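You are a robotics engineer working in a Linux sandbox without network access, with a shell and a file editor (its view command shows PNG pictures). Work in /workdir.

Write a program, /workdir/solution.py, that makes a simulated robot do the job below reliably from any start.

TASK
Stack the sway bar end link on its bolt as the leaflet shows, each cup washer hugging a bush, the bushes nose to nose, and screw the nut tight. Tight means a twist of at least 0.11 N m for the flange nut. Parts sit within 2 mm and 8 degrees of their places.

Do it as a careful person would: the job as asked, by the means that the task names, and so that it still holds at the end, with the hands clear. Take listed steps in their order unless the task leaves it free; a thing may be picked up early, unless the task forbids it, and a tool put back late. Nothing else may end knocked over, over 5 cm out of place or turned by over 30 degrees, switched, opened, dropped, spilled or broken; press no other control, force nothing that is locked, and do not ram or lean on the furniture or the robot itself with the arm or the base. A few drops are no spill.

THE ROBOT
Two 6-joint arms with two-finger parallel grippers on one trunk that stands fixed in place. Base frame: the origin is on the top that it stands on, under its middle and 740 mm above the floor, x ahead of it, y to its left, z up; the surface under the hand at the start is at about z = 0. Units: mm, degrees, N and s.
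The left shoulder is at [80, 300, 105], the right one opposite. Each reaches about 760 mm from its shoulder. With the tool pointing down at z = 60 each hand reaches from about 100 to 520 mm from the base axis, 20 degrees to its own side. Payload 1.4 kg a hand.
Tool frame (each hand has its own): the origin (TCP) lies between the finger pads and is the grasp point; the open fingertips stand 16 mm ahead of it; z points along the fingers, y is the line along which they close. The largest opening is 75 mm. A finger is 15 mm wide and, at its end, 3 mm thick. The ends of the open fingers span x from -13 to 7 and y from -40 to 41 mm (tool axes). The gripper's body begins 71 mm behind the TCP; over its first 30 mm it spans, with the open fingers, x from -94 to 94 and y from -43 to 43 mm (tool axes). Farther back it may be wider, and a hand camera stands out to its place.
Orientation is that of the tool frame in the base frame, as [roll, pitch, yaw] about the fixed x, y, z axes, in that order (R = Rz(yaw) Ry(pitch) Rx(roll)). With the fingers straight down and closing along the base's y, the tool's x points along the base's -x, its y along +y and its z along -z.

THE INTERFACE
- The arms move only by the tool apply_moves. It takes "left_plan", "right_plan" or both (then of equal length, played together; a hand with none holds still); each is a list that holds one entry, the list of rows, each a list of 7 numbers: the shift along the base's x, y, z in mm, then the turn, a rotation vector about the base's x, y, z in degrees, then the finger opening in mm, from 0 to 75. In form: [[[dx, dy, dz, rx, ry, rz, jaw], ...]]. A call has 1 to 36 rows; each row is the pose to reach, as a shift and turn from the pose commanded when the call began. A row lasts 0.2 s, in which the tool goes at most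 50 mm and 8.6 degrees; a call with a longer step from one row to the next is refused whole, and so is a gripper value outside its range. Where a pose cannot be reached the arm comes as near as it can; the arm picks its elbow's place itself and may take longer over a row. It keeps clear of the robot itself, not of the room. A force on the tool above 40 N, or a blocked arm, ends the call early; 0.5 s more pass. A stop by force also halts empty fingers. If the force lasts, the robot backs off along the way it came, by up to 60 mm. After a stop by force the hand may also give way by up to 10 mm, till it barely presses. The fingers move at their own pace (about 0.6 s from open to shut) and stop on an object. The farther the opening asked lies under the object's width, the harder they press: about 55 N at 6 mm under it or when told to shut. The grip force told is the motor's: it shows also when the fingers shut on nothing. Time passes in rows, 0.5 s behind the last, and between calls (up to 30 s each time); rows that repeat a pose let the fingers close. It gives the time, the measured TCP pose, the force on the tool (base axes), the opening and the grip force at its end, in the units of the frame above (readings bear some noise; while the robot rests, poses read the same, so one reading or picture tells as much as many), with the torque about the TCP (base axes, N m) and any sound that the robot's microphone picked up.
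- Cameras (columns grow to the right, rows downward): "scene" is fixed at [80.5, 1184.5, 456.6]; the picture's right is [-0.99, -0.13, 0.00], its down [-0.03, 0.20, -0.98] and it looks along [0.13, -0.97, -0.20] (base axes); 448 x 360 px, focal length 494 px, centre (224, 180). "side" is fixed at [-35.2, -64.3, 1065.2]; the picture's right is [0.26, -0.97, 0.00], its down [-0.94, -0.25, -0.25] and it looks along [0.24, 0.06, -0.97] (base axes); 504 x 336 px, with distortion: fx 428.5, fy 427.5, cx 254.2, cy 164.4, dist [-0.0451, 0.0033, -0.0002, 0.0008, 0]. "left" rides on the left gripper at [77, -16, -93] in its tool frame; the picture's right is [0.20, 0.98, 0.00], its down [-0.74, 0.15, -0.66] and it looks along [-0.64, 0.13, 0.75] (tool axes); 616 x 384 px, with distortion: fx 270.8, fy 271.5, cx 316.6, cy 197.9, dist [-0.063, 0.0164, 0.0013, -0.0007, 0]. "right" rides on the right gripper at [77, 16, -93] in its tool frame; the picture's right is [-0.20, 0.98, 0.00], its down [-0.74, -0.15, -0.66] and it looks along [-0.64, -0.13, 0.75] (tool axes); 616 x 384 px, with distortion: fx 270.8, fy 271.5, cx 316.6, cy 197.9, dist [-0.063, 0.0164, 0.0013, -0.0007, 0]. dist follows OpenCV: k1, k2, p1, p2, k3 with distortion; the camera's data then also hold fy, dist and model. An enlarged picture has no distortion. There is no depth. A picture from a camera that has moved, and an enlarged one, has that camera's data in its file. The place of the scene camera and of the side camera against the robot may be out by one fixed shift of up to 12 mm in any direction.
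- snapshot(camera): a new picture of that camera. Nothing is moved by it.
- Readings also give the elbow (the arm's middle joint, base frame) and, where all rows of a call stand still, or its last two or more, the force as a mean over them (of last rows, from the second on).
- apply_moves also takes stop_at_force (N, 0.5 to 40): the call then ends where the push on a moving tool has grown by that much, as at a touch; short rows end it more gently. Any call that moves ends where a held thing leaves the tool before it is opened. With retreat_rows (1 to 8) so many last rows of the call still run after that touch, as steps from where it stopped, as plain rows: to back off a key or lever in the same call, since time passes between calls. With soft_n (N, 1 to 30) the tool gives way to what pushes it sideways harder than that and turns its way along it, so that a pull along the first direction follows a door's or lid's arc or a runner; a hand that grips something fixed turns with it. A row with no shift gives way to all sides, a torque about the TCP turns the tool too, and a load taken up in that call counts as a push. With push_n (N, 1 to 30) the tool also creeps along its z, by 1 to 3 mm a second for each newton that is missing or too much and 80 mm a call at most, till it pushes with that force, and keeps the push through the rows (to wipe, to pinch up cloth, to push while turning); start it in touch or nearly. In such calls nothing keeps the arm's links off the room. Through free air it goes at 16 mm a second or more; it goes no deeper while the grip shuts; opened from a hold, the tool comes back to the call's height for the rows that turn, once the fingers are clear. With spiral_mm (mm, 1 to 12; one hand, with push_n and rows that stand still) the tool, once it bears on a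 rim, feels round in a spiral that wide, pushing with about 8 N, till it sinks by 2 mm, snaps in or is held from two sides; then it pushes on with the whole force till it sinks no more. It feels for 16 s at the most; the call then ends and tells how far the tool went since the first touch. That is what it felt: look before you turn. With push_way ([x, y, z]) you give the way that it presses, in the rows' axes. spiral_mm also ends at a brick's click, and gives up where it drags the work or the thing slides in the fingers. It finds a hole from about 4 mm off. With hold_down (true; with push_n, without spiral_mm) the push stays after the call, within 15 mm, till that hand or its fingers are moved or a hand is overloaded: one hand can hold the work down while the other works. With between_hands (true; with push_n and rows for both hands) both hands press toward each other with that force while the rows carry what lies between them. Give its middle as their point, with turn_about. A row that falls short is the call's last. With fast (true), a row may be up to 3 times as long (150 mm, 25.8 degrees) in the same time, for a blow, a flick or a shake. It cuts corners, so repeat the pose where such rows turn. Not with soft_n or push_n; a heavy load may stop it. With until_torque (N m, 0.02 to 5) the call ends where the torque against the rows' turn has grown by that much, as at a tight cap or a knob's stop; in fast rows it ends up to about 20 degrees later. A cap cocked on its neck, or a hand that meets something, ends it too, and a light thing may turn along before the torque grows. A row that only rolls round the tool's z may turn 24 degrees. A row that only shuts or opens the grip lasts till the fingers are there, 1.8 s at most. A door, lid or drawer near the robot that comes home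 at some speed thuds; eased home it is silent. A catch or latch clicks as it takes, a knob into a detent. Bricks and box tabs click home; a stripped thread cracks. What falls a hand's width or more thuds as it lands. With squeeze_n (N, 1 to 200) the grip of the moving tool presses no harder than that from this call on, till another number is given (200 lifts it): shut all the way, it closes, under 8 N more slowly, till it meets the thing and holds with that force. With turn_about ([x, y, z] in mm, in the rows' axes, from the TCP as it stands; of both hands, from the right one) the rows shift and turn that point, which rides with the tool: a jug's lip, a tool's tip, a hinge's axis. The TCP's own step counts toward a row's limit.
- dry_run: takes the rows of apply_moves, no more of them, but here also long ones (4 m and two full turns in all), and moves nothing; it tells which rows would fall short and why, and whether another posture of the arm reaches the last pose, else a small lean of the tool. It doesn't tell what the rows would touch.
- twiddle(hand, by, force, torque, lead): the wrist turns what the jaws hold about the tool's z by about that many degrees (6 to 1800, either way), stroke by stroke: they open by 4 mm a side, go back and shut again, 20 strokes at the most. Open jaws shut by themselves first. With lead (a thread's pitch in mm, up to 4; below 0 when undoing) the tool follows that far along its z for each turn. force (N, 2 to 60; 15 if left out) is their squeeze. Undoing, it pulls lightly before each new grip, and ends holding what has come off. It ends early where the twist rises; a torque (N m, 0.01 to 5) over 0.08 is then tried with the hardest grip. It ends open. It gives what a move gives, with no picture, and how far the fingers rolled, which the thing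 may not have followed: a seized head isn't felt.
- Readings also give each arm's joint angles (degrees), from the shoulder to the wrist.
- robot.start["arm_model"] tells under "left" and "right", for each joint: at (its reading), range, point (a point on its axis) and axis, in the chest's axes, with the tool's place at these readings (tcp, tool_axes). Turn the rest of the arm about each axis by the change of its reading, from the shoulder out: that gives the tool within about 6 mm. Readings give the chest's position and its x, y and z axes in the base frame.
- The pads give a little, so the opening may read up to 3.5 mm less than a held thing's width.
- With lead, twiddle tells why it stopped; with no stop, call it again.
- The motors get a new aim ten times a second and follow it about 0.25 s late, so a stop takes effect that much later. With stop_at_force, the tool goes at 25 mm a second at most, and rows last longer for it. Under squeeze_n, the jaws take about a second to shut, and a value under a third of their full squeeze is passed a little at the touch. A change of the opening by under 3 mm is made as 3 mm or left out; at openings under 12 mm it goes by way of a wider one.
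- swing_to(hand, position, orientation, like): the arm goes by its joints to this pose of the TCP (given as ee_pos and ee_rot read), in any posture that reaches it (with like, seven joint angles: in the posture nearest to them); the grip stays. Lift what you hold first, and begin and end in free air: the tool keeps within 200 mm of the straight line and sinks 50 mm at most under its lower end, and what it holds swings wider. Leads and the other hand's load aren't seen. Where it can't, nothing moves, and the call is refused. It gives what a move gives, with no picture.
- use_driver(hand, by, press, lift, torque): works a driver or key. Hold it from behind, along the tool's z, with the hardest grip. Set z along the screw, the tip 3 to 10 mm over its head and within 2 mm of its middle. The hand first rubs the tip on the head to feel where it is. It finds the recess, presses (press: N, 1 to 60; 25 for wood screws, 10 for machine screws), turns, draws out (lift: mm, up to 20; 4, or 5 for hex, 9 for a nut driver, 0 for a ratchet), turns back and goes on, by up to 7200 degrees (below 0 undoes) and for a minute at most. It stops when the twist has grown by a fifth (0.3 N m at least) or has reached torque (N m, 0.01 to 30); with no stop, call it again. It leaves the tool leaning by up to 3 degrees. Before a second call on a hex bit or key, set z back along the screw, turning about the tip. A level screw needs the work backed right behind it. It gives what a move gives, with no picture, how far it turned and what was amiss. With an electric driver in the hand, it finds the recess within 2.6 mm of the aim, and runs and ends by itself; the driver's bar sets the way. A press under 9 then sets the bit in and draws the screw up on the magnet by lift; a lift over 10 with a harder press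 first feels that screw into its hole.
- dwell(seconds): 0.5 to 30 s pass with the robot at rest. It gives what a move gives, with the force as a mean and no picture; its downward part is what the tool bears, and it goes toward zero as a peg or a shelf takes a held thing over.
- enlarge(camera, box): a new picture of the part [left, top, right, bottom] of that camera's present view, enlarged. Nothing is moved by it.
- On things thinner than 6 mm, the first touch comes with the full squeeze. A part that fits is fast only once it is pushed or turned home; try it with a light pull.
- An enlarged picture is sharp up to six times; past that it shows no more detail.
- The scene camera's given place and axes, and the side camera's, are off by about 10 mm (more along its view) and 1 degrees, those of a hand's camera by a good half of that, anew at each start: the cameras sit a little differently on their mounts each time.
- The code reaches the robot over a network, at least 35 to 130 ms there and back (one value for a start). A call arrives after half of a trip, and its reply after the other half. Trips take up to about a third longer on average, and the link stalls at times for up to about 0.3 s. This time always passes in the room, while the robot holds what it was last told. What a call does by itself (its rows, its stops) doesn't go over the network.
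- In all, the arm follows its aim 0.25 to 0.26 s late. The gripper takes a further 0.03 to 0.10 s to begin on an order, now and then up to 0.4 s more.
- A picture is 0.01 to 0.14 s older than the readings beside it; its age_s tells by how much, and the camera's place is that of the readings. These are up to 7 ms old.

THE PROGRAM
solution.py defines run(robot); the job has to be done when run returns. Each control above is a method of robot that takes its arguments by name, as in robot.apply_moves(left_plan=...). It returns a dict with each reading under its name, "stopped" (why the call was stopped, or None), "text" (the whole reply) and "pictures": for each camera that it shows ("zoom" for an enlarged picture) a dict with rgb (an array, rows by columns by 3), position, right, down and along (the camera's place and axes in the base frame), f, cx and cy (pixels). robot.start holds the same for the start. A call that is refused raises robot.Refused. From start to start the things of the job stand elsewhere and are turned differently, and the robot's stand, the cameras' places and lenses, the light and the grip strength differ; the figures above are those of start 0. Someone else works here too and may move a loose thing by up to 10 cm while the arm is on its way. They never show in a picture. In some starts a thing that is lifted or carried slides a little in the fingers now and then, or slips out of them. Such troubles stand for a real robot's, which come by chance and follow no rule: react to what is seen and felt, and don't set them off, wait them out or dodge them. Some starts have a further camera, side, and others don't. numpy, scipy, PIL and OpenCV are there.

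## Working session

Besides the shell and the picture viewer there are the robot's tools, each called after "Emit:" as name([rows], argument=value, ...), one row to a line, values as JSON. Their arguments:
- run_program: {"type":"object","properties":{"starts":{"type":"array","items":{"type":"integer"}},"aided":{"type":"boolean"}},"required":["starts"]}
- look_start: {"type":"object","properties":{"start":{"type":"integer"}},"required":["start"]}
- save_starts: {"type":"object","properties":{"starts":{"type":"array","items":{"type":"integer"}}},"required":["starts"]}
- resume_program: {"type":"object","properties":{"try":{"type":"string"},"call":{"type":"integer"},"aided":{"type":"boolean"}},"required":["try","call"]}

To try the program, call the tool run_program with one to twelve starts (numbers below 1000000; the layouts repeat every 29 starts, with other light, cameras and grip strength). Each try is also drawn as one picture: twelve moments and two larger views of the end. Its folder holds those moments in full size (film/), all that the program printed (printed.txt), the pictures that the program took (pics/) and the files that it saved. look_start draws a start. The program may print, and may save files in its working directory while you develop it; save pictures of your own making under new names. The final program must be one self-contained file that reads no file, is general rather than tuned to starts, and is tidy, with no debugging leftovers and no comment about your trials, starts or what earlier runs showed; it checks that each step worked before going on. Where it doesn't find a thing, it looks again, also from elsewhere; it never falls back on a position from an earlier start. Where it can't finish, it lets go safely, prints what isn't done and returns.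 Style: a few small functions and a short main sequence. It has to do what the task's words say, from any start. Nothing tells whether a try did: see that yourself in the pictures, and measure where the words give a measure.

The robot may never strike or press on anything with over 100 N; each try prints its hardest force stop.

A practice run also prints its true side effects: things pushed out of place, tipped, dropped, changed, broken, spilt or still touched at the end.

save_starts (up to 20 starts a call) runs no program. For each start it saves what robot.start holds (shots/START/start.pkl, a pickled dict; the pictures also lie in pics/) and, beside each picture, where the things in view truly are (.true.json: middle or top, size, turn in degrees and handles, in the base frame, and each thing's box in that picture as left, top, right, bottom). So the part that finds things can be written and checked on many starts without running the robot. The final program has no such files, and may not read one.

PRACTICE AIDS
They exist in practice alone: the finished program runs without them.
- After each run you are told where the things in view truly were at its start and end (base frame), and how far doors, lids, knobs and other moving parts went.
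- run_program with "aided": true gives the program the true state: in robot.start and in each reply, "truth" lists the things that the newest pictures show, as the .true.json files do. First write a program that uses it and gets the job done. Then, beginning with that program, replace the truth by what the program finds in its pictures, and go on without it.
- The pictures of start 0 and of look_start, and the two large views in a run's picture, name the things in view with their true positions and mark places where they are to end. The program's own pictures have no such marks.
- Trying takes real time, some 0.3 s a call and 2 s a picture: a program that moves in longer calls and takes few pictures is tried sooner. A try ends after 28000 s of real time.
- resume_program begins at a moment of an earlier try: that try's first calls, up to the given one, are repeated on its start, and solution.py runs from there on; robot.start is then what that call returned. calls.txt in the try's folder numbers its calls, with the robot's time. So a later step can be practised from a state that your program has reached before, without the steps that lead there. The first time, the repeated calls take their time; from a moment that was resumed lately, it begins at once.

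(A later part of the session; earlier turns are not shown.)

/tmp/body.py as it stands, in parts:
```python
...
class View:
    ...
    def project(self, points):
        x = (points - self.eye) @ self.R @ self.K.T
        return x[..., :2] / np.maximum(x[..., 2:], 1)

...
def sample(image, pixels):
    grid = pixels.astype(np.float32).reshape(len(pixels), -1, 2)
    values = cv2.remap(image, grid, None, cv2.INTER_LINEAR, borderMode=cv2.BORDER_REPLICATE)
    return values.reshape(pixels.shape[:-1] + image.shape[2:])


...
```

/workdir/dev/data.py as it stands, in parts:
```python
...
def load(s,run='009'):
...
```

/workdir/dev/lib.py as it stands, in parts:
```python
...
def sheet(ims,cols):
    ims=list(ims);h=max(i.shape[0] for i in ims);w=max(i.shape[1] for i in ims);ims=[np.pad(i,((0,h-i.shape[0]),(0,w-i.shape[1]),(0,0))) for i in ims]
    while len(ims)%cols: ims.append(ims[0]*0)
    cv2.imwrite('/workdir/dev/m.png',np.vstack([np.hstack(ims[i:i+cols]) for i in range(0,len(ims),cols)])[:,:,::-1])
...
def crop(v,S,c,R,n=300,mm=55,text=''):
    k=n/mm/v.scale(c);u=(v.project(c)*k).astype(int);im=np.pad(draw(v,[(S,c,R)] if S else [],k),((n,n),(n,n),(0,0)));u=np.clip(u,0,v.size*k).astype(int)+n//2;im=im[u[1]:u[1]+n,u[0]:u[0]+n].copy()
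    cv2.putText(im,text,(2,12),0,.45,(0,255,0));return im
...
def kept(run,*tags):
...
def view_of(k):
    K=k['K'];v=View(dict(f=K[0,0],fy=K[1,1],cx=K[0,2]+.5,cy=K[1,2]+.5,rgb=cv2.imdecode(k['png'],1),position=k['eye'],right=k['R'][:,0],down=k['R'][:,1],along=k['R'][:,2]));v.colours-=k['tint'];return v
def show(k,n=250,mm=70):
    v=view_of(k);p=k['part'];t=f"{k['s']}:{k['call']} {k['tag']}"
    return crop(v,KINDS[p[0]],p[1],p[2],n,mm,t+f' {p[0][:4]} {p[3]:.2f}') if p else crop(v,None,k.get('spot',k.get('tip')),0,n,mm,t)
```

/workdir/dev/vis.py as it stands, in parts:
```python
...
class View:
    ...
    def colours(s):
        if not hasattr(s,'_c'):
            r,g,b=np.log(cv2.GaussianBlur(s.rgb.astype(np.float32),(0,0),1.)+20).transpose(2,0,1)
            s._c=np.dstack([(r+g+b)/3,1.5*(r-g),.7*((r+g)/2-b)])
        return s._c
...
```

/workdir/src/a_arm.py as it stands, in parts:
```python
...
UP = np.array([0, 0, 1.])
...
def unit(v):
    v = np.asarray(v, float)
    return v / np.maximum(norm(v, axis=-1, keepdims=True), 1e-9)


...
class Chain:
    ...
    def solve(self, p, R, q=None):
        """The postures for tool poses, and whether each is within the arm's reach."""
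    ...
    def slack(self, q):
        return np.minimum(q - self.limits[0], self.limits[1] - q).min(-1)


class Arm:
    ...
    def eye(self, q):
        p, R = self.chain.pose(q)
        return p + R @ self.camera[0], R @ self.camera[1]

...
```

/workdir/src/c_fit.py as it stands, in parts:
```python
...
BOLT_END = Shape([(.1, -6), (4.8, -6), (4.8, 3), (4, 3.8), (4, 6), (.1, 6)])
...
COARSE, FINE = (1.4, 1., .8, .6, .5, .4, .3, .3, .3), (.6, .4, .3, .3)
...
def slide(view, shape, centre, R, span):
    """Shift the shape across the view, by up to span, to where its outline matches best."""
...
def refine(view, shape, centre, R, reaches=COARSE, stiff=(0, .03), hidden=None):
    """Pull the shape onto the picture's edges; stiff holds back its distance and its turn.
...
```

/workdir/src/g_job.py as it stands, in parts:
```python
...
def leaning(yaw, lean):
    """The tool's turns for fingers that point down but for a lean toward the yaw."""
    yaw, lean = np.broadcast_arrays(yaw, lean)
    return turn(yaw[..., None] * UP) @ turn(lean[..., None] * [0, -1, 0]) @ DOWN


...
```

```bash
cd /workdir; grep -n "align\|entered\|carried\|released\|seat\|TROUBLE\|gripped\|plan\|before\|made up\|checkpoint" runs/016_start3/log.txt | cut -c1-200 | tail -75; cat dev/sk.py dev/lib.py
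```

```text
109:[184 31] gripped 31.5 57.3 [ 1.13 -0.4  -1.14] [-0.4, -1.4, -0.2]
116:[195 32] align [ 0.34 -0.14] 0.03 [-0.15 -0.39 -0.7   0.7   0.67 -2.39] [-0.28 -0.03  9.09] [0.25 0.51 7.41] [ 0.2   0.46 -0.56]
117:[195 32] aligned [-0.34  0.15 -0.59]
118:[196 32] entered [-0.19  0.17 -0.23] [1.0, 1.2, 1.5]
119:[197 32] carried [ 0.06 -0.04 -0.56] [0.5, 1.7, 0.5] [0.0, 0.02, -0.01]
120:[198 32] released None ['clock: 347.7', "right joints allow a turn about the tool's z of: [120.0, -120.0]"]
122:[200 32] seat washer [300.35 -27.07  81.75] [-0.01 -0.   -1.  ] 0.62
123:[200 32] seat [-1.33  1.64 -3.45]
124:[200 32] checkpoint 4 200
127:[203 33] plan tube 1 left -0.42 [367.96   5.71  19.78] [ 42.48  16.1  110.54  17.91  87.18   0.97] 30 -53.41 35.0
129:[208 33] before tube [368.18   7.42  18.27] [-0.02  0.01 -1.  ] 0.8
131:[213 33] made up [ 2.61 -2.19  1.69] [-0.7, 1.2, 0.3]
132:[214 33] gripped 15.2 57.2 [ 2.94 -2.05  1.68] [-1.2, 0.4, 1.0]
139:[226 34] align [-1.16 -0.07] 1.16 [-0.16  1.34 -1.48  0.52 -0.64 -0.22] [1.98 0.87 8.28] [1.87 0.54 6.39] [ 1.93  0.11 -1.54]
140:[227 34] aligned [0.58 0.38 1.39]
141:[228 34] entered [0.16 0.82 4.99] [0.7, -1.0, 2.7]
142:[229 34] carried [0.02 0.11 7.41] [0.8, -1.0, 1.0] [0.01, 0.04, 0.02]
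143:[230 34] released None ['clock: 404.3', "left joints allow a turn about the tool's z of: [120.0, -120.0]"]
146:[234 34] seat tube [300.66 -27.23 107.43] [ 0.   -0.02 -1.  ] 0.57
147:[234 34] seat [-1.61  1.47 -3.27]
148:[234 34] checkpoint 5 234
151:[237 35] plan washer 1 right -0.7 [219.35  64.75  27.49] [ 70.18  14.   109.1   29.55 104.56  28.29] 47.3 48.81 30.0
153:[241 35] before washer [219.97  62.12  26.97] [ 0.01 -0.    1.  ] 0.81
155:[243 35] made up [-1.12 -0.3   0.17] [0.7, -0.5, 0.7]
156:[244 35] gripped 32.3 57.3 [-1.07 -0.29 -0.05] [-0.5, -0.9, 1.5]
162:[254 36] align [-1.32 -0.06] 0.28 [-0.96 -0.06 -1.21 -0.13  0.67 -1.97] [ 1.38 -0.06  7.78] [0.38 0.01 6.47] [ 0.38  0.12 -1.52]
163:[255 36] aligned [ 0.13 -0.37  0.92]
164:[256 36] entered [ 0.2  -0.4  -1.24] [1.0, 0.7, 0.6]
165:[257 36] carried [-0.19  0.37  0.09] [1.7, 1.3, 1.2] [-0.05, 0.04, -0.02]
166:[258 36] released None ['clock: 455.8', "right joints allow a turn about the tool's z of: [120.0, -120.0]"]
169:[262 36] seat washer [300.87 -29.44 133.93] [ 0.01 -0.    1.  ] 0.77
170:[262 36] seat [-1.33 -1.09 -2.27]
171:[262 36] checkpoint 6 262
173:[263 37] plan yellow bush 1 right -0.48 [ 322.93 -379.32    7.56] [-27.35  -0.15 129.19  42.4   60.7  -78.08] 42 48.86 30.0
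175:[267 38] before yellow bush [ 323.27 -381.56    6.79] [0.01 0.   1.  ] 0.83
177:[269 38] made up [-0.78 -0.13  0.68] [-0.1, 0.4, 0.6]
178:[270 38] gripped 26.8 57.2 [-0.87  0.24 -0.52] [0.2, -0.4, 2.4]
184:[279 38] align [0.1  2.62] 0.51 [-0.88 -0.17 -1.15 -0.44  0.54 -1.98] [-0.21 -2.37 10.17] [ 0.71 -1.15  7.95] [ 0.55 -1.11  0.09]
185:[281 38] aligned [-0.22 -0.75 -1.64]
186:[282 38] entered [ 0.58 -0.08 -0.79] [1.4, 0.5, 1.7]
187:[283 38] carried [-0.2  -0.34 -0.92] [0.7, 1.1, 0.2] [-0.01, 0.01, 0.0]
188:[284 38] released None ['clock: 506.0', "right joints allow a turn about the tool's z of: [120.0, -120.0]"]
191:[288 39] seat yellow bush [300.55 -29.33 142.45] [0.03 0.01 1.  ] 0.7
192:[288 39] seat [-1.47 -1.15 -2.85]
193:[288 39] checkpoint 7 288
195:[289 40] plan yellow bush -1 right -0.06 [ 337.29 -253.39   18.76] [ 13.44  -5.67 132.14  32.13 102.14  27.23] 42 48.9 25.0
197:[293 40] before yellow bush [ 336.51 -253.31   18.84] [-0.03 -0.   -1.  ] 0.8
199:[295 40] made up [-0.06  0.85  0.71] [-0.8, 0.7, 0.4]
200:[296 40] gripped 27.4 57.0 [-0.07  0.31  0.32] [0.1, 0.2, 2.8]
206:[305 40] align [-1.3  -0.22] 0.24 [-0.54 -0.79 -1.19 -0.08 -2.17  5.98] [0.59 1.78 2.17] [1.41 0.05 8.07] [1.29 0.01 0.12]
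207:[306 40] aligned [ 0.47  0.28 -0.22]
208:[307 40] entered [-0.13  0.38  0.37] [1.1, 1.4, 1.6]
209:[308 40] carried [-0.17  0.45 -1.32] [1.2, 0.8, 0.9] [-0.04, 0.04, 0.02]
210:[309 40] released None ['clock: 550.1', "right joints allow a turn about the tool's z of: [120.0, -120.0]"]
213:[313 41] seat yellow bush [300.43 -29.86 161.72] [-0.02 -0.01 -1.  ] 0.69
214:[313 41] seat [-1.26 -1.23 -2.58]
215:[313 41] checkpoint 8 313
218:[316 42] plan washer -1 left -0.43 [243.07 119.62  24.31] [ 54.16  -5.42 131.15  43.68 115.46  68.6 ] 47.3 -53.4 30.0
220:[320 42] before washer [243.12 116.92  23.04] [-0.02  0.   -1.  ] 0.79
222:[322 42] made up [0.83 0.07 1.11] [-1.0, -0.7, 0.7]
223:[323 42] gripped 33.1 57.5 [ 0.3   0.08 -0.63] [-1.1, 0.3, 2.4]
229:[332 42] align [-2.09  2.54] 0.1 [-0.38  1.14 -1.86 -1.78 -0.83 -5.04] [ 3.85 -1.1  11.85] [ 0.99 -0.73  6.53] [ 1.   -0.71 -1.47]
232:[335 43] align [-0.4   0.42] 0.06 [-0.27  1.14 -1.69 -0.43 -0.05 -0.99] [ 1.11  0.16 10.91] [-0.22  1.06  9.61] [ 0.99 -0.48  1.56]
233:[335 43] aligned [ 0.39 -0.41  1.6 ]
234:[336 43] entered [-0.25  0.47 -0.73] [0.4, -1.0, 2.0]
235:[337 43] carried [-0.25  0.48 -0.52] [0.3, -0.1, 0.5] [0.04, 0.0, -0.04]
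236:[338 43] released None ['clock: 596.3', "left joints allow a turn about the tool's z of: [120.0, -120.0]"]
238:[340 43] seat washer [300.77 -28.46 170.5 ] [-0.01  0.   -1.  ] 0.73
239:[340 43] seat [-1.13 -0.47 -2.9 ]
240:[340 43] checkpoint 9 340
243:[343 43] plan nut 1 left 2.61 [367.24 351.61   3.05] [  4.83  -3.36 140.93  11.62 123.39  43.5 ] 31 6.68 45.0
245:[347 43] before nut [368.25 353.2    1.66] [ 0.01 -0.    1.  ] 0.74
247:[349 43] made up [-0.77 -1.08  0.81] [0.2, -0.2, 1.2]
248:[350 43] gripped 20.1 57.3 [-0.76 -1.13  0.75] [-0.3, -1.1, 1.5]
249:[350 43] TROUBLE the fingers did not get hold of the nut
from lib import *
K=kept(sys.argv[1],*sys.argv[2].split(','));calls=[int(x) for x in sys.argv[3:]]
K=[k for k in K if not calls or k['call'] in calls]
sheet([show(k,220) for k in K[:56]],8)
import glob,pickle,os,sys
os.environ['OMP_NUM_THREADS']='1'
def source(*names):
    return ''.join(open(f).read() for f in sorted(glob.glob('/workdir/src/[a-w]_*.py')))
exec(compile(source(),'src','exec'))
cv2.setNumThreads(1)
np.set_printoptions(precision=2,suppress=True,linewidth=220)
def note(*a): print(*[round(float(x),2) if isinstance(x,(float,np.floating)) else x for x in a])
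def sheet(ims,cols):
    ims=list(ims);h=max(i.shape[0] for i in ims);w=max(i.shape[1] for i in ims);ims=[np.pad(i,((0,h-i.shape[0]),(0,w-i.shape[1]),(0,0))) for i in ims]
    while len(ims)%cols: ims.append(ims[0]*0)
    cv2.imwrite('/workdir/dev/m.png',np.vstack([np.hstack(ims[i:i+cols]) for i in range(0,len(ims),cols)])[:,:,::-1])
def draw(v,items,k=1):
    im=cv2.resize(v.rgb,None,fx=k,fy=k,interpolation=cv2.INTER_CUBIC)
    for S,c,R in items:
        for u in S.outline(v,c,R)[1]: cv2.circle(im,tuple(np.round(((u+.5)*k-.5)*16).astype(int)),12,(255,0,0),-1,cv2.LINE_AA,4)
    return im
def crop(v,S,c,R,n=300,mm=55,text=''):
    k=n/mm/v.scale(c);u=(v.project(c)*k).astype(int);im=np.pad(draw(v,[(S,c,R)] if S else [],k),((n,n),(n,n),(0,0)));u=np.clip(u,0,v.size*k).astype(int)+n//2;im=im[u[1]:u[1]+n,u[0]:u[0]+n].copy()
    cv2.putText(im,text,(2,12),0,.45,(0,255,0));return im
def load_calls(d):
    out=[];f=open(d+'/calls.pkl','rb')
    try:
        while 1: out.append(pickle.load(f))
    except EOFError: pass
    return out
def picture_of(d,i,calls):
    (k,p),=calls[i][2]['pictures'].items();f=glob.glob(f'{d}/pics/{i+2:03d}_{k}.png') or glob.glob(f'{d}/pics/{i+1:03d}_{k}.png')
    return dict(p,rgb=cv2.imread(f[0])[:,:,::-1].copy())
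class Replay:
    class Refused(Exception): pass
    def __init__(s,d):
        s.d=d;s.start=pickle.load(open(d+'/start.pkl','rb'));s.calls=load_calls(d);s.i=0
        s.files=[f for f in sorted(glob.glob(d+'/pics/*.png'),key=lambda f:int(os.path.basename(f).split('_')[0])) if not os.path.basename(f).startswith('000')];s.k=0
    def __getattr__(s,name):
        def call(**kw):
            n,k,r=s.calls[s.i];s.i+=1
            if n!=name: raise StopIteration(f'replay {s.i}: {n} != {name}')
            if r['pictures']:
                r=dict(r,pictures={a:dict(p,rgb=cv2.imread(s.files[s.k])[:,:,::-1].copy()) for a,p in r['pictures'].items()});s.k+=1
            return r
        return call
def kept(run,*tags):
    out=[]
    for d in sorted(glob.glob(f'/workdir/runs/{run}')):
        if not os.path.exists(d+'/kept.pkl'): continue
        f=open(d+'/kept.pkl','rb')
        while 1:
            try: k=pickle.load(f)
            except EOFError: break
            if tags and k['tag'] not in tags: continue
            k['run']=os.path.basename(d);k['s']=int(d.split('start')[1].split('_')[0]);out.append(k)
    return out
def view_of(k):
    K=k['K'];v=View(dict(f=K[0,0],fy=K[1,1],cx=K[0,2]+.5,cy=K[1,2]+.5,rgb=cv2.imdecode(k['png'],1),position=k['eye'],right=k['R'][:,0],down=k['R'][:,1],along=k['R'][:,2]));v.colours-=k['tint'];return v
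def show(k,n=250,mm=70):
    v=view_of(k);p=k['part'];t=f"{k['s']}:{k['call']} {k['tag']}"
    return crop(v,KINDS[p[0]],p[1],p[2],n,mm,t+f' {p[0][:4]} {p[3]:.2f}') if p else crop(v,None,k.get('spot',k.get('tip')),0,n,mm,t)
```

```bash
cd /workdir/dev; cat > t.py <<'E'
from lib import *
ims=[]
for run,calls in (('016_start10',[173]),('016_start6',[311]),('016_start13',[192,195]),('016_start3',[305,332])):
    for k in kept(run,'held','beside'):
        if k['call'] in calls:
            ims.append(show(k,400,70))
sheet(ims,4)
E
python t.py
```

```text
(no output)
```

View /workdir/dev/m.png

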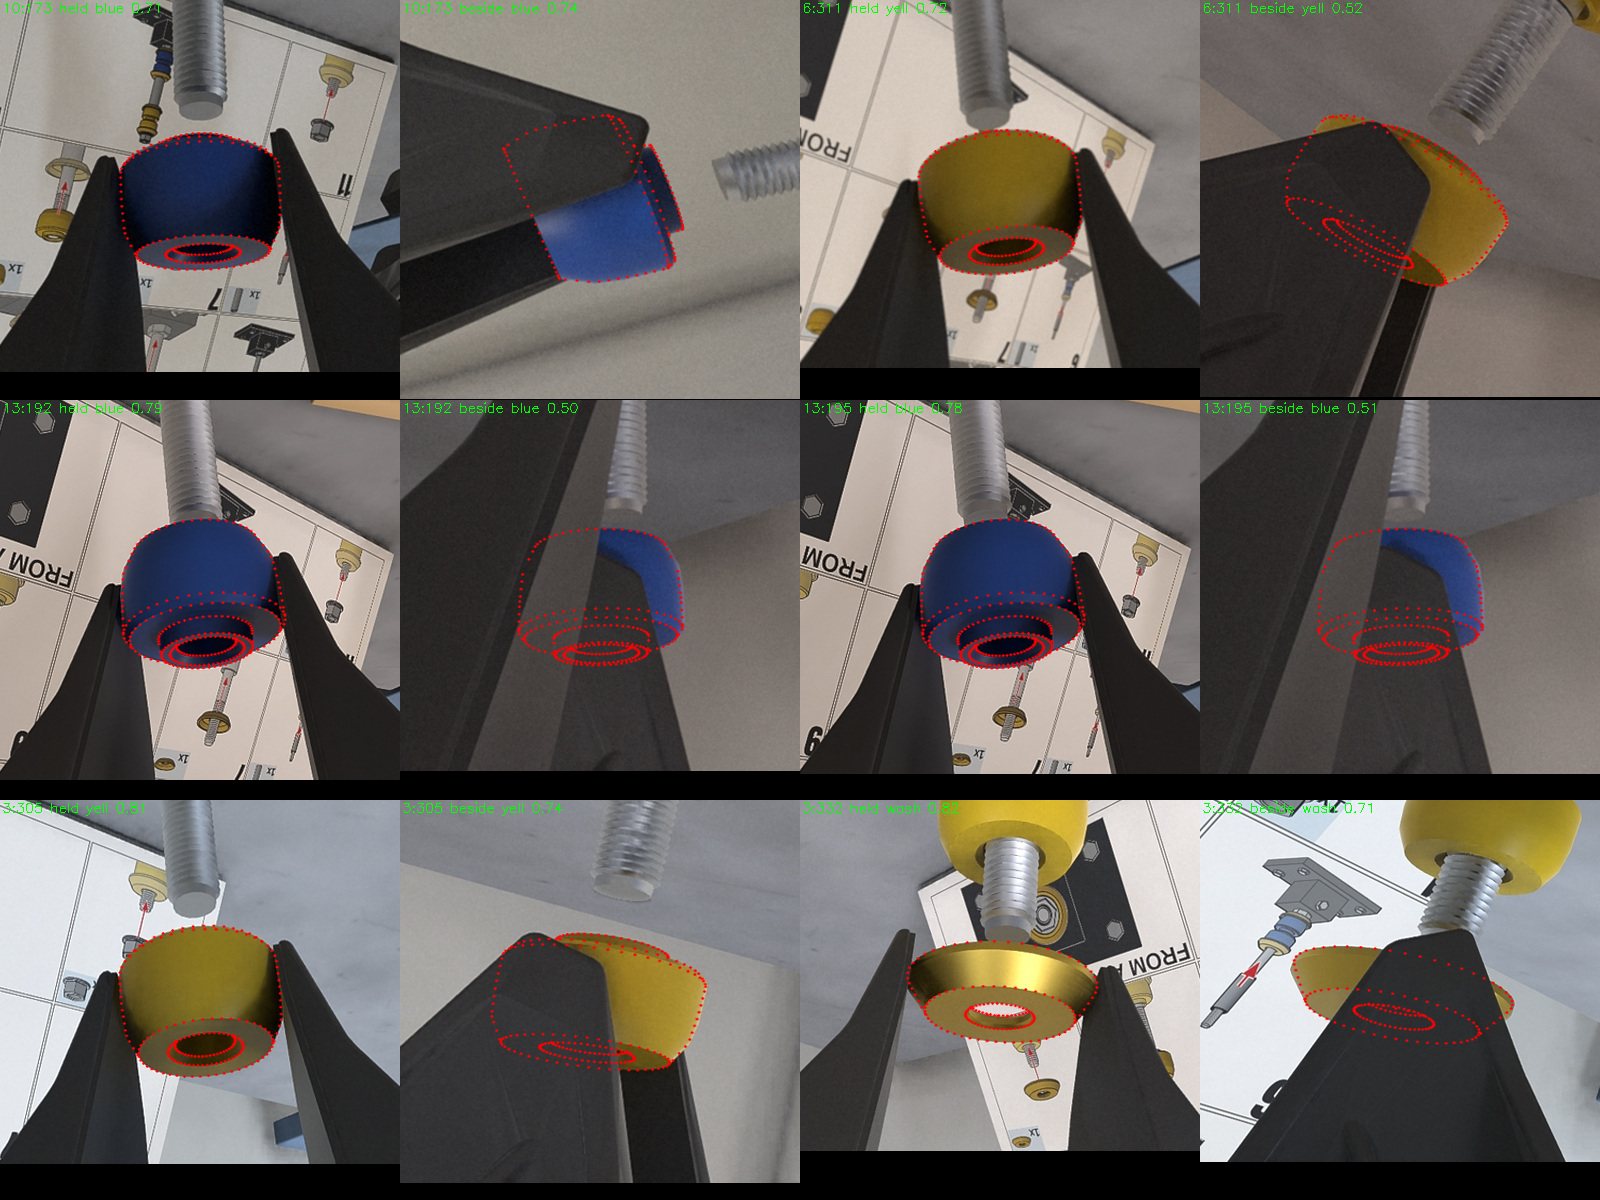

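```bash
cd /workdir/dev; cat > t.py <<'E'
from lib import *
ims=[]
for k in kept('01[36]_start*','beside'):
    v=view_of(k);tip=k['tip']
    _, centre, R = slide(v, BOLT_END, tip - BOLT_END.half * UP, np.eye(3), 6)
    s,share,c,R=refine(v, BOLT_END, centre, R, FINE, (50, 50))
    d=c+6*UP-tip
    if abs(d[2])>2.5 or share<.5: ims.append(crop(v,BOLT_END,c,R,260,45,f"{k['s']}:{k['call']} {share:.2f} {d[2]:.1f}"))
    print(k['run'],k['call'],d,round(share,2))
sheet(ims[:24],6)
E
python t.py | awk '{printf "%s | ", $0; if (NR%3==0) print ""}'
```

```text
Traceback (most recent call last):
  File "/workdir/dev/t.py", line 4, in <module>
    v=view_of(k);tip=k['tip']
                     ~^^^^^^^
KeyError: 'tip'
```

```bash
cd /workdir/dev; sed -i "s/01\[36\]_start/016_start/" t.py; python t.py | awk '{printf "%s | ", $0; if (NR%3==0) print ""}'
```

```text
016_start10 113 [ 0.7  -0.41 -0.1 ] 0.56 | 016_start10 143 [1.77 0.7  0.64] 0.35 | 016_start10 173 [ 1.66  0.82 -0.26] 0.31 | 
016_start13 161 [-0.39  0.25  0.18] 0.6 | 016_start13 164 [-0.21  0.11 -0.02] 0.66 | 016_start13 192 [ 2.01 -0.75  5.45] 0.29 | 
016_start13 195 [ 1.75 -1.02  5.51] 0.3 | 016_start3 108 [ 1.32 -1.72 -0.8 ] 0.56 | 016_start3 139 [-0.22  0.25 -2.22] 0.41 | 
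016_start3 166 [-0.62  0.05 -2.19] 0.4 | 016_start3 195 [ 0.7   0.67 -2.39] 0.46 | 016_start3 226 [ 0.52 -0.64 -0.22] 0.6 | 
016_start3 254 [-0.13  0.67 -1.97] 0.51 | 016_start3 279 [-0.44  0.54 -1.98] 0.43 | 016_start3 305 [-0.08 -2.17  5.98] 0.22 | 
016_start3 332 [-1.78 -0.83 -5.04] 0.57 | 016_start3 335 [-0.43 -0.05 -0.99] 0.65 | 016_start6 110 [ 1.45 -0.74  1.57] 0.47 | 
016_start6 142 [0.53 0.5  0.23] 0.5 | 016_start6 166 [0.4  0.42 0.1 ] 0.55 | 016_start6 193 [0.26 0.51 1.81] 0.44 | 
016_start6 196 [0.34 0.46 1.81] 0.5 | 016_start6 226 [-0.69 -0.88  0.58] 0.49 | 016_start6 254 [0.6  0.08 1.78] 0.32 | 
016_start6 257 [0.38 0.25 1.61] 0.3 | 016_start6 284 [0.01 0.77 1.91] 0.32 | 016_start6 311 [ 0.91 -2.73  7.18] 0.25 | 
```

```bash
cd /workdir/dev; cat > t.py <<'E'
from lib import *
ims=[]
for k in kept('016_start*','beside'):
    v=view_of(k);tip=k['tip']
    _, centre, R = slide(v, BOLT_END, tip - BOLT_END.half * UP, np.eye(3), 6)
    s,share,c,R=refine(v, BOLT_END, centre, R, FINE, (50, 50))
    d=c+6*UP-tip
    ims.append(crop(v,BOLT_END,c,R,260,36,f"{k['s']}:{k['call']} {share:.2f} {d[2]:.1f}"))
sheet(ims[:28],7)
E
python t.py
```

```text
(no output)
```

View /workdir/dev/m.png

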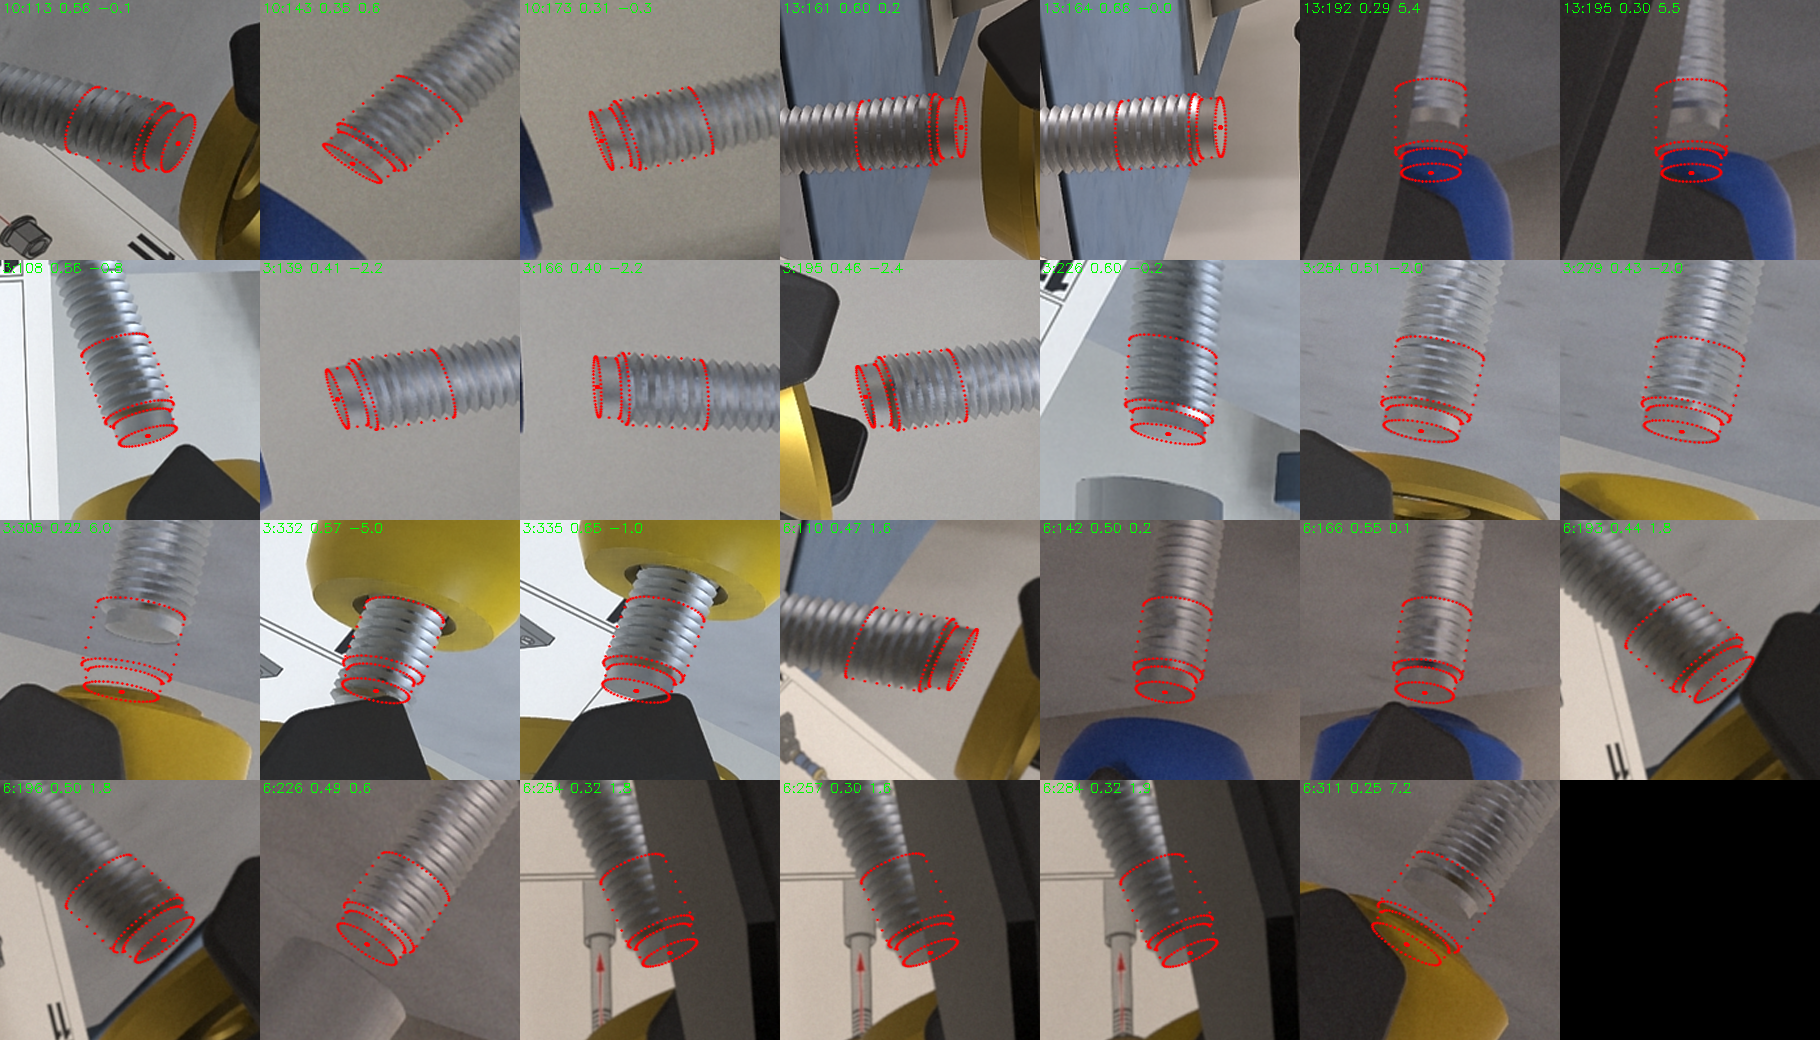

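```bash
cd /workdir/dev; cat >> lib.py <<'E'
def state(path):
    import io
    named={k:v for k,v in globals().items() if isinstance(v,(type,Shape,Block)) and k[0]!='_'}
    u=pickle.Unpickler(io.BytesIO(pickle.load(open(path,'rb'))));u.persistent_load=named.get
    b,more=u.load();return (b,)+more
def keep(*a,**k): pass
E
cat > t.py <<'E'
from lib import *
b,=state('/workdir/runs/016_start3/state_9.pkl')
print(b.tip,b.top)
for tip in (b.tip, np.array([300,130,188.]), np.array([340,0,188.]), np.array([270,0,188.])):
  for arm in b.arms:
    t=tip-arm.chain.points[0]; tw=np.degrees(np.arctan2(t[1],t[0]))
    print(tip,arm.side,round(tw))
    asides=np.arange(-105,106,15.)
    for lean in (20,25,30,35,40,45,55):
        R=leaning(tw+asides,lean)
        q,ok=arm.chain.solve(tip+2*UP-R@[0,0,12],R)
        print('  ',lean,' '.join(f'{s:4.0f}' if o else '   .' for s,o in zip(arm.chain.slack(q),ok)))
E
python t.py; cat surv.py | head -30
```

```text
[301.9  -27.99 188.  ] 176.39999999999998
[301.9  -27.99 188.  ] left -53
   20    .    .    .    .    .    3    6    7    6    3    .    .    .    .    .
   25    .    .    .    .    5   11   15   16   15   11    5    .    .    .    .
   30    .    .    .    0   11   19   23   25   23   19   11    1    .    .    .
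   35    .    .    .    4   17   26   31   33   31   26   17    5    .    .    .
   40    .    .    .    8   23   33   39   41   39   33   23    9    .    .    .
   45    .    .    .   12   29   40   46   48   46   40   29   12    .    .    .
   55    .    .    .   19   33   45   60   60   62   50   38   20    .    .    .
[301.9  -27.99 188.  ] right 49
   20    .    .    .    .    5    9   12   13   12    9    5    .    .    .    .
   25    .    .    .    3   10   16   19   20   19   16   10    3    .    .    .
   30    .    .    .    6   15   22   26   27   26   22   15    6    .    .    .
   35    .    .    .    9   20   28   33   34   33   28   20    9    .    .    .
   40    .    .    .   12   25   34   39   41   39   34   24   11    .    .    .
   45    .    .    .   14   30   40   46   48   46   40   29   14    .    .    .
   55    .    .    .   20   35   48   54   52   54   45   32   19    .    .    .
[300. 130. 188.] left -35
   20    .    .    .    2    7   10   13   13   13   10    7    2    .    .    .
   25    .    .    .    4   10   15   18   19   18   15   10    4    .    .    .
   30    .    .    .    6   14   20   24   25   24   20   14    6    .    .    .
   35    .    .    .    7   17   25   29   31   29   25   17    8    .    .    .
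   40    .    .    .    9   21   30   35   36   35   30   21    9    .    .    .
   45    .    .    .   10   24   35   40   42   40   35   24   10    .    .    .
   55    .    .    .   12   29   41   46   45   46   45   32   12    .    .    .
[300. 130. 188.] right 61
   20    .    .    .    .    .    .    .    .    .    .    .    .    .    .    .
   25    .    .    .    .    .    .    .    .    .    .    .    .    .    .    .
   30    .    .    .    .    .    1   11   14   11    1    .    .    .    .    .
   35    .    .    .    .    2   17   24   27   24   17    1    .    .    .    .
   40    .    .    .    .   15   28   35   37   35   28   14    .    .    .    .
   45    .    .    .    .   24   37   44   47   45   37   24    .    .    .    .
   55    .    .    .   15   38   51   63   65   62   48   35   14    .    .    .
[340.   0. 188.] left -47
   20    .    .    .    .    .    3    6    7    6    3    .    .    .    .    .
   25    .    .    .    .    4   11   15   16   15   11    5    .    .    .    .
   30    .    .    .    .   11   18   23   24   23   18   11    0    .    .    .
   35    .    .    .    4   17   26   31   33   31   26   17    4    .    .    .
   40    .    .    .    8   23   33   39   40   39   33   23    8    .    .    .
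   45    .    .    .   12   29   40   46   48   46   40   29   12    .    .    .
   55    .    .    .   19   33   45   60   61   62   50   38   20    .    .    .
[340.   0. 188.] right 47
   20    .    .    .    .    .    4    7    8    7    4    .    .    .    .    .
   25    .    .    .    .    6   12   16   17   16   12    6    .    .    .    .
   30    .    .    .    2   12   20   24   26   24   20   12    1    .    .    .
   35    .    .    .    6   18   27   32   34   32   27   18    5    .    .    .
   40    .    .    .   10   24   34   40   42   40   34   24    9    .    .    .
   45    .    .    .   13   30   41   47   49   47   41   30   13    .    .    .
   55    .    .    .   21   37   49   61   60   61   46   34   20    .    .    .
[270.   0. 188.] left -55
   20    .    .    .    .    4    8   11   11   11    8    4    .    .    .    .
   25    .    .    .    1    9   14   18   19   18   14    9    1    .    .    .
   30    .    .    .    4   14   21   25   26   25   21   14    5    .    .    .
   35    .    .    .    7   19   27   32   33   32   27   19    8    .    .    .
   40    .    .    .   10   24   33   38   40   38   33   24   11    .    .    .
   45    .    .    .   13   29   39   45   47   45   39   29   13    .    .    .
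   55    .    .    .   18   31   44   55   53   55   49   37   19    .    .    .
[270.   0. 188.] right 56
   20    .    .    .    .    5    9   12   13   12    9    5    .    .    .    .
   25    .    .    .    3   10   16   19   20   19   15   10    2    .    .    .
   30    .    .    .    6   15   22   26   27   26   22   15    6    .    .    .
   35    .    .    .    9   20   28   33   34   33   28   20    8    .    .    .
   40    .    .    .   12   25   34   39   41   39   34   24   11    .    .    .
   45    .    .    .   14   30   40   46   48   46   40   29   14    .    .    .
   55    .    .    .   20   35   48   54   52   54   45   32   19    .    .    .
from lib import *
SURVEY = [[30, -15, 85, 75, 80, 90], [20, -20, 100, 70, 75, 110], [15, 0, 90, 65, 45, 110], [-15, -25, 100, 82, 75, 110], [50, -20, 90, 70, 115, 35], [40, -15, 110, 25, 135, -50], [5, -25, 100, 80, 120, -65], [10, -30, 105, 80, 135, -100], [20, -10, 95, 70, 135, -110], [60, -20, 95, 80, 115, -110], [10, 25, 35, 65, 50, -110], [0, -20, 110, 30, 40, -90], [-15, -25, 105, 60, 65, -25], [25, -25, 90, 80, 70, -25]]
RUNS=(0,1,2,7,9,12,14,15,20,22,25,28)
import json
def truth(s):
    th={}
    for f in glob.glob(f'/workdir/shots/{s%29}/pics/*.true.json'):
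        for t in json.load(open(f))['things']: th[(t['name'],tuple(t['centre']))]=t
    return list(th.values())
def surveyed(s):
    robot=Replay(f'/workdir/runs/010_start{s}');arms=[Arm(robot,x) for x in ('left','right')];views=[]
    while len(views)<28:
        n,k,r=robot.calls[robot.i]
        if n=='snapshot':
            a=arms[k['camera']=='right'];v=a.picture();v.arm=a;views.append(v)
        else:
            r=getattr(robot,n)()
            for a in arms:a.read(r)
    return robot,arms,views
if __name__=='__main__':
    ims=[]
    for s in (0,2,7):
        robot,arms,views=surveyed(s)
        for a in arms:
            W=[v for v in views if v.arm is a];m=np.median([v.rgb for v in W],0).astype(np.uint8)
            ims.append(cv2.resize(m[120:384,60:560],None,fx=1.6,fy=1.6,interpolation=cv2.INTER_CUBIC))
    sheet(ims,2)
def calibrated(s):
    robot,arms,views=surveyed(s);e,P=pickle.load(open(f'/tmp/cal{s}.pkl','rb'))
    for a,x in zip(arms,e):a.correct(x)
```

```bash
cd /workdir/dev; cat > t.py <<'E'
from lib import *
def strip(v,tip):
    across=unit(np.cross(tip-v.eye,UP))
    u,z=np.arange(-12,12.01,.1),np.arange(-12.5,-2.4,.1)
    return u,z,across,sample(v.colours[...,0],v.project(tip+u[:,None,None]*across+z[:,None]*UP))
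rows=[];spec=0
tips={}
for k in kept('016_start*','beside','held'):
    if k['tag']=='beside': tips[k['run'],k['call']]=k['tip']
for k in kept('016_start*','beside','held'):
    if (k['run'],k['call']) not in tips: continue
    v=view_of(k);tip=tips[k['run'],k['call']]
    u,z,across,I=strip(v,tip)
    I=I-I.mean(1,keepdims=True);w=np.hanning(len(z))
    ps=np.arange(1,2.2,.05);spec=spec+np.array([np.abs(I@(w*np.exp(2j*np.pi*z/p)))[70:170].mean() for p in ps])
    e=np.abs(I@(w*np.exp(2j*np.pi*z/1.5)))/w.sum()
    _, centre, R = slide(v, BOLT_END, tip - BOLT_END.half * UP, np.eye(3), 6)
    s,share,c,R=refine(v, BOLT_END, centre, R, FINE, (50, 50))
    im=np.clip(128+sample(v.colours[...,0],v.project(tip+u[:,None,None]*across+z[:,None]*UP)).T*0+ (strip(v,tip)[3].T-strip(v,tip)[3].mean())*250,0,255).astype(np.uint8)
    im=np.dstack([np.vstack([im,np.zeros((80,len(u)),np.uint8)])]*3).copy()
    for i,x in enumerate(e): im[max(0,int(180-(np.log(x+1e-4)+8)*12)),i]=(0,255,0)
    o=(c-tip)@across
    for d in (-5,5): im[:,int(np.clip(round((o+d+12)*10),0,240))]=(255,0,0)
    cv2.putText(im,f"{k['s']}:{k['call']} {k['tag'][0]} {share:.2f}",(2,12),0,.4,(255,255,0))
    rows.append(im)
print(dict(zip(ps.round(2),spec.round(0))))
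sheet(rows[:56],8)
E
python t.py
```

```text
Traceback (most recent call last):
  File "/workdir/dev/t.py", line 21, in <module>
    for i,x in enumerate(e): im[max(0,int(180-(np.log(x+1e-4)+8)*12)),i]=(0,255,0)
                             ~~^^^^^^^^^^^^^^^^^^^^^^^^^^^^^^^^^^^^^^^^^
IndexError: index 185 is out of bounds for axis 0 with size 181
```

```bash
cd /workdir/dev; sed -i 's/im\[max(0,int(180-(np.log(x+1e-4)+8)\*12)),i\]/im[int(np.clip(180-(np.log(x+1e-4)+8)*12,0,180)),i]/' t.py; python t.py
```

```text
{np.float64(1.0): np.float64(5.0), np.float64(1.05): np.float64(6.0), np.float64(1.1): np.float64(7.0), np.float64(1.15): np.float64(8.0), np.float64(1.2): np.float64(10.0), np.float64(1.25): np.float64(14.0), np.float64(1.3): np.float64(20.0), np.float64(1.35): np.float64(27.0), np.float64(1.4): np.float64(33.0), np.float64(1.45): np.float64(39.0), np.float64(1.5): np.float64(42.0), np.float64(1.55): np.float64(44.0), np.float64(1.6): np.float64(44.0), np.float64(1.65): np.float64(43.0), np.float64(1.7): np.float64(41.0), np.float64(1.75): np.float64(38.0), np.float64(1.8): np.float64(36.0), np.float64(1.85): np.float64(33.0), np.float64(1.9): np.float64(30.0), np.float64(1.95): np.float64(29.0), np.float64(2.0): np.float64(27.0), np.float64(2.05): np.float64(26.0), np.float64(2.1): np.float64(26.0), np.float64(2.15): np.float64(25.0), np.float64(2.2): np.float64(25.0)}
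```

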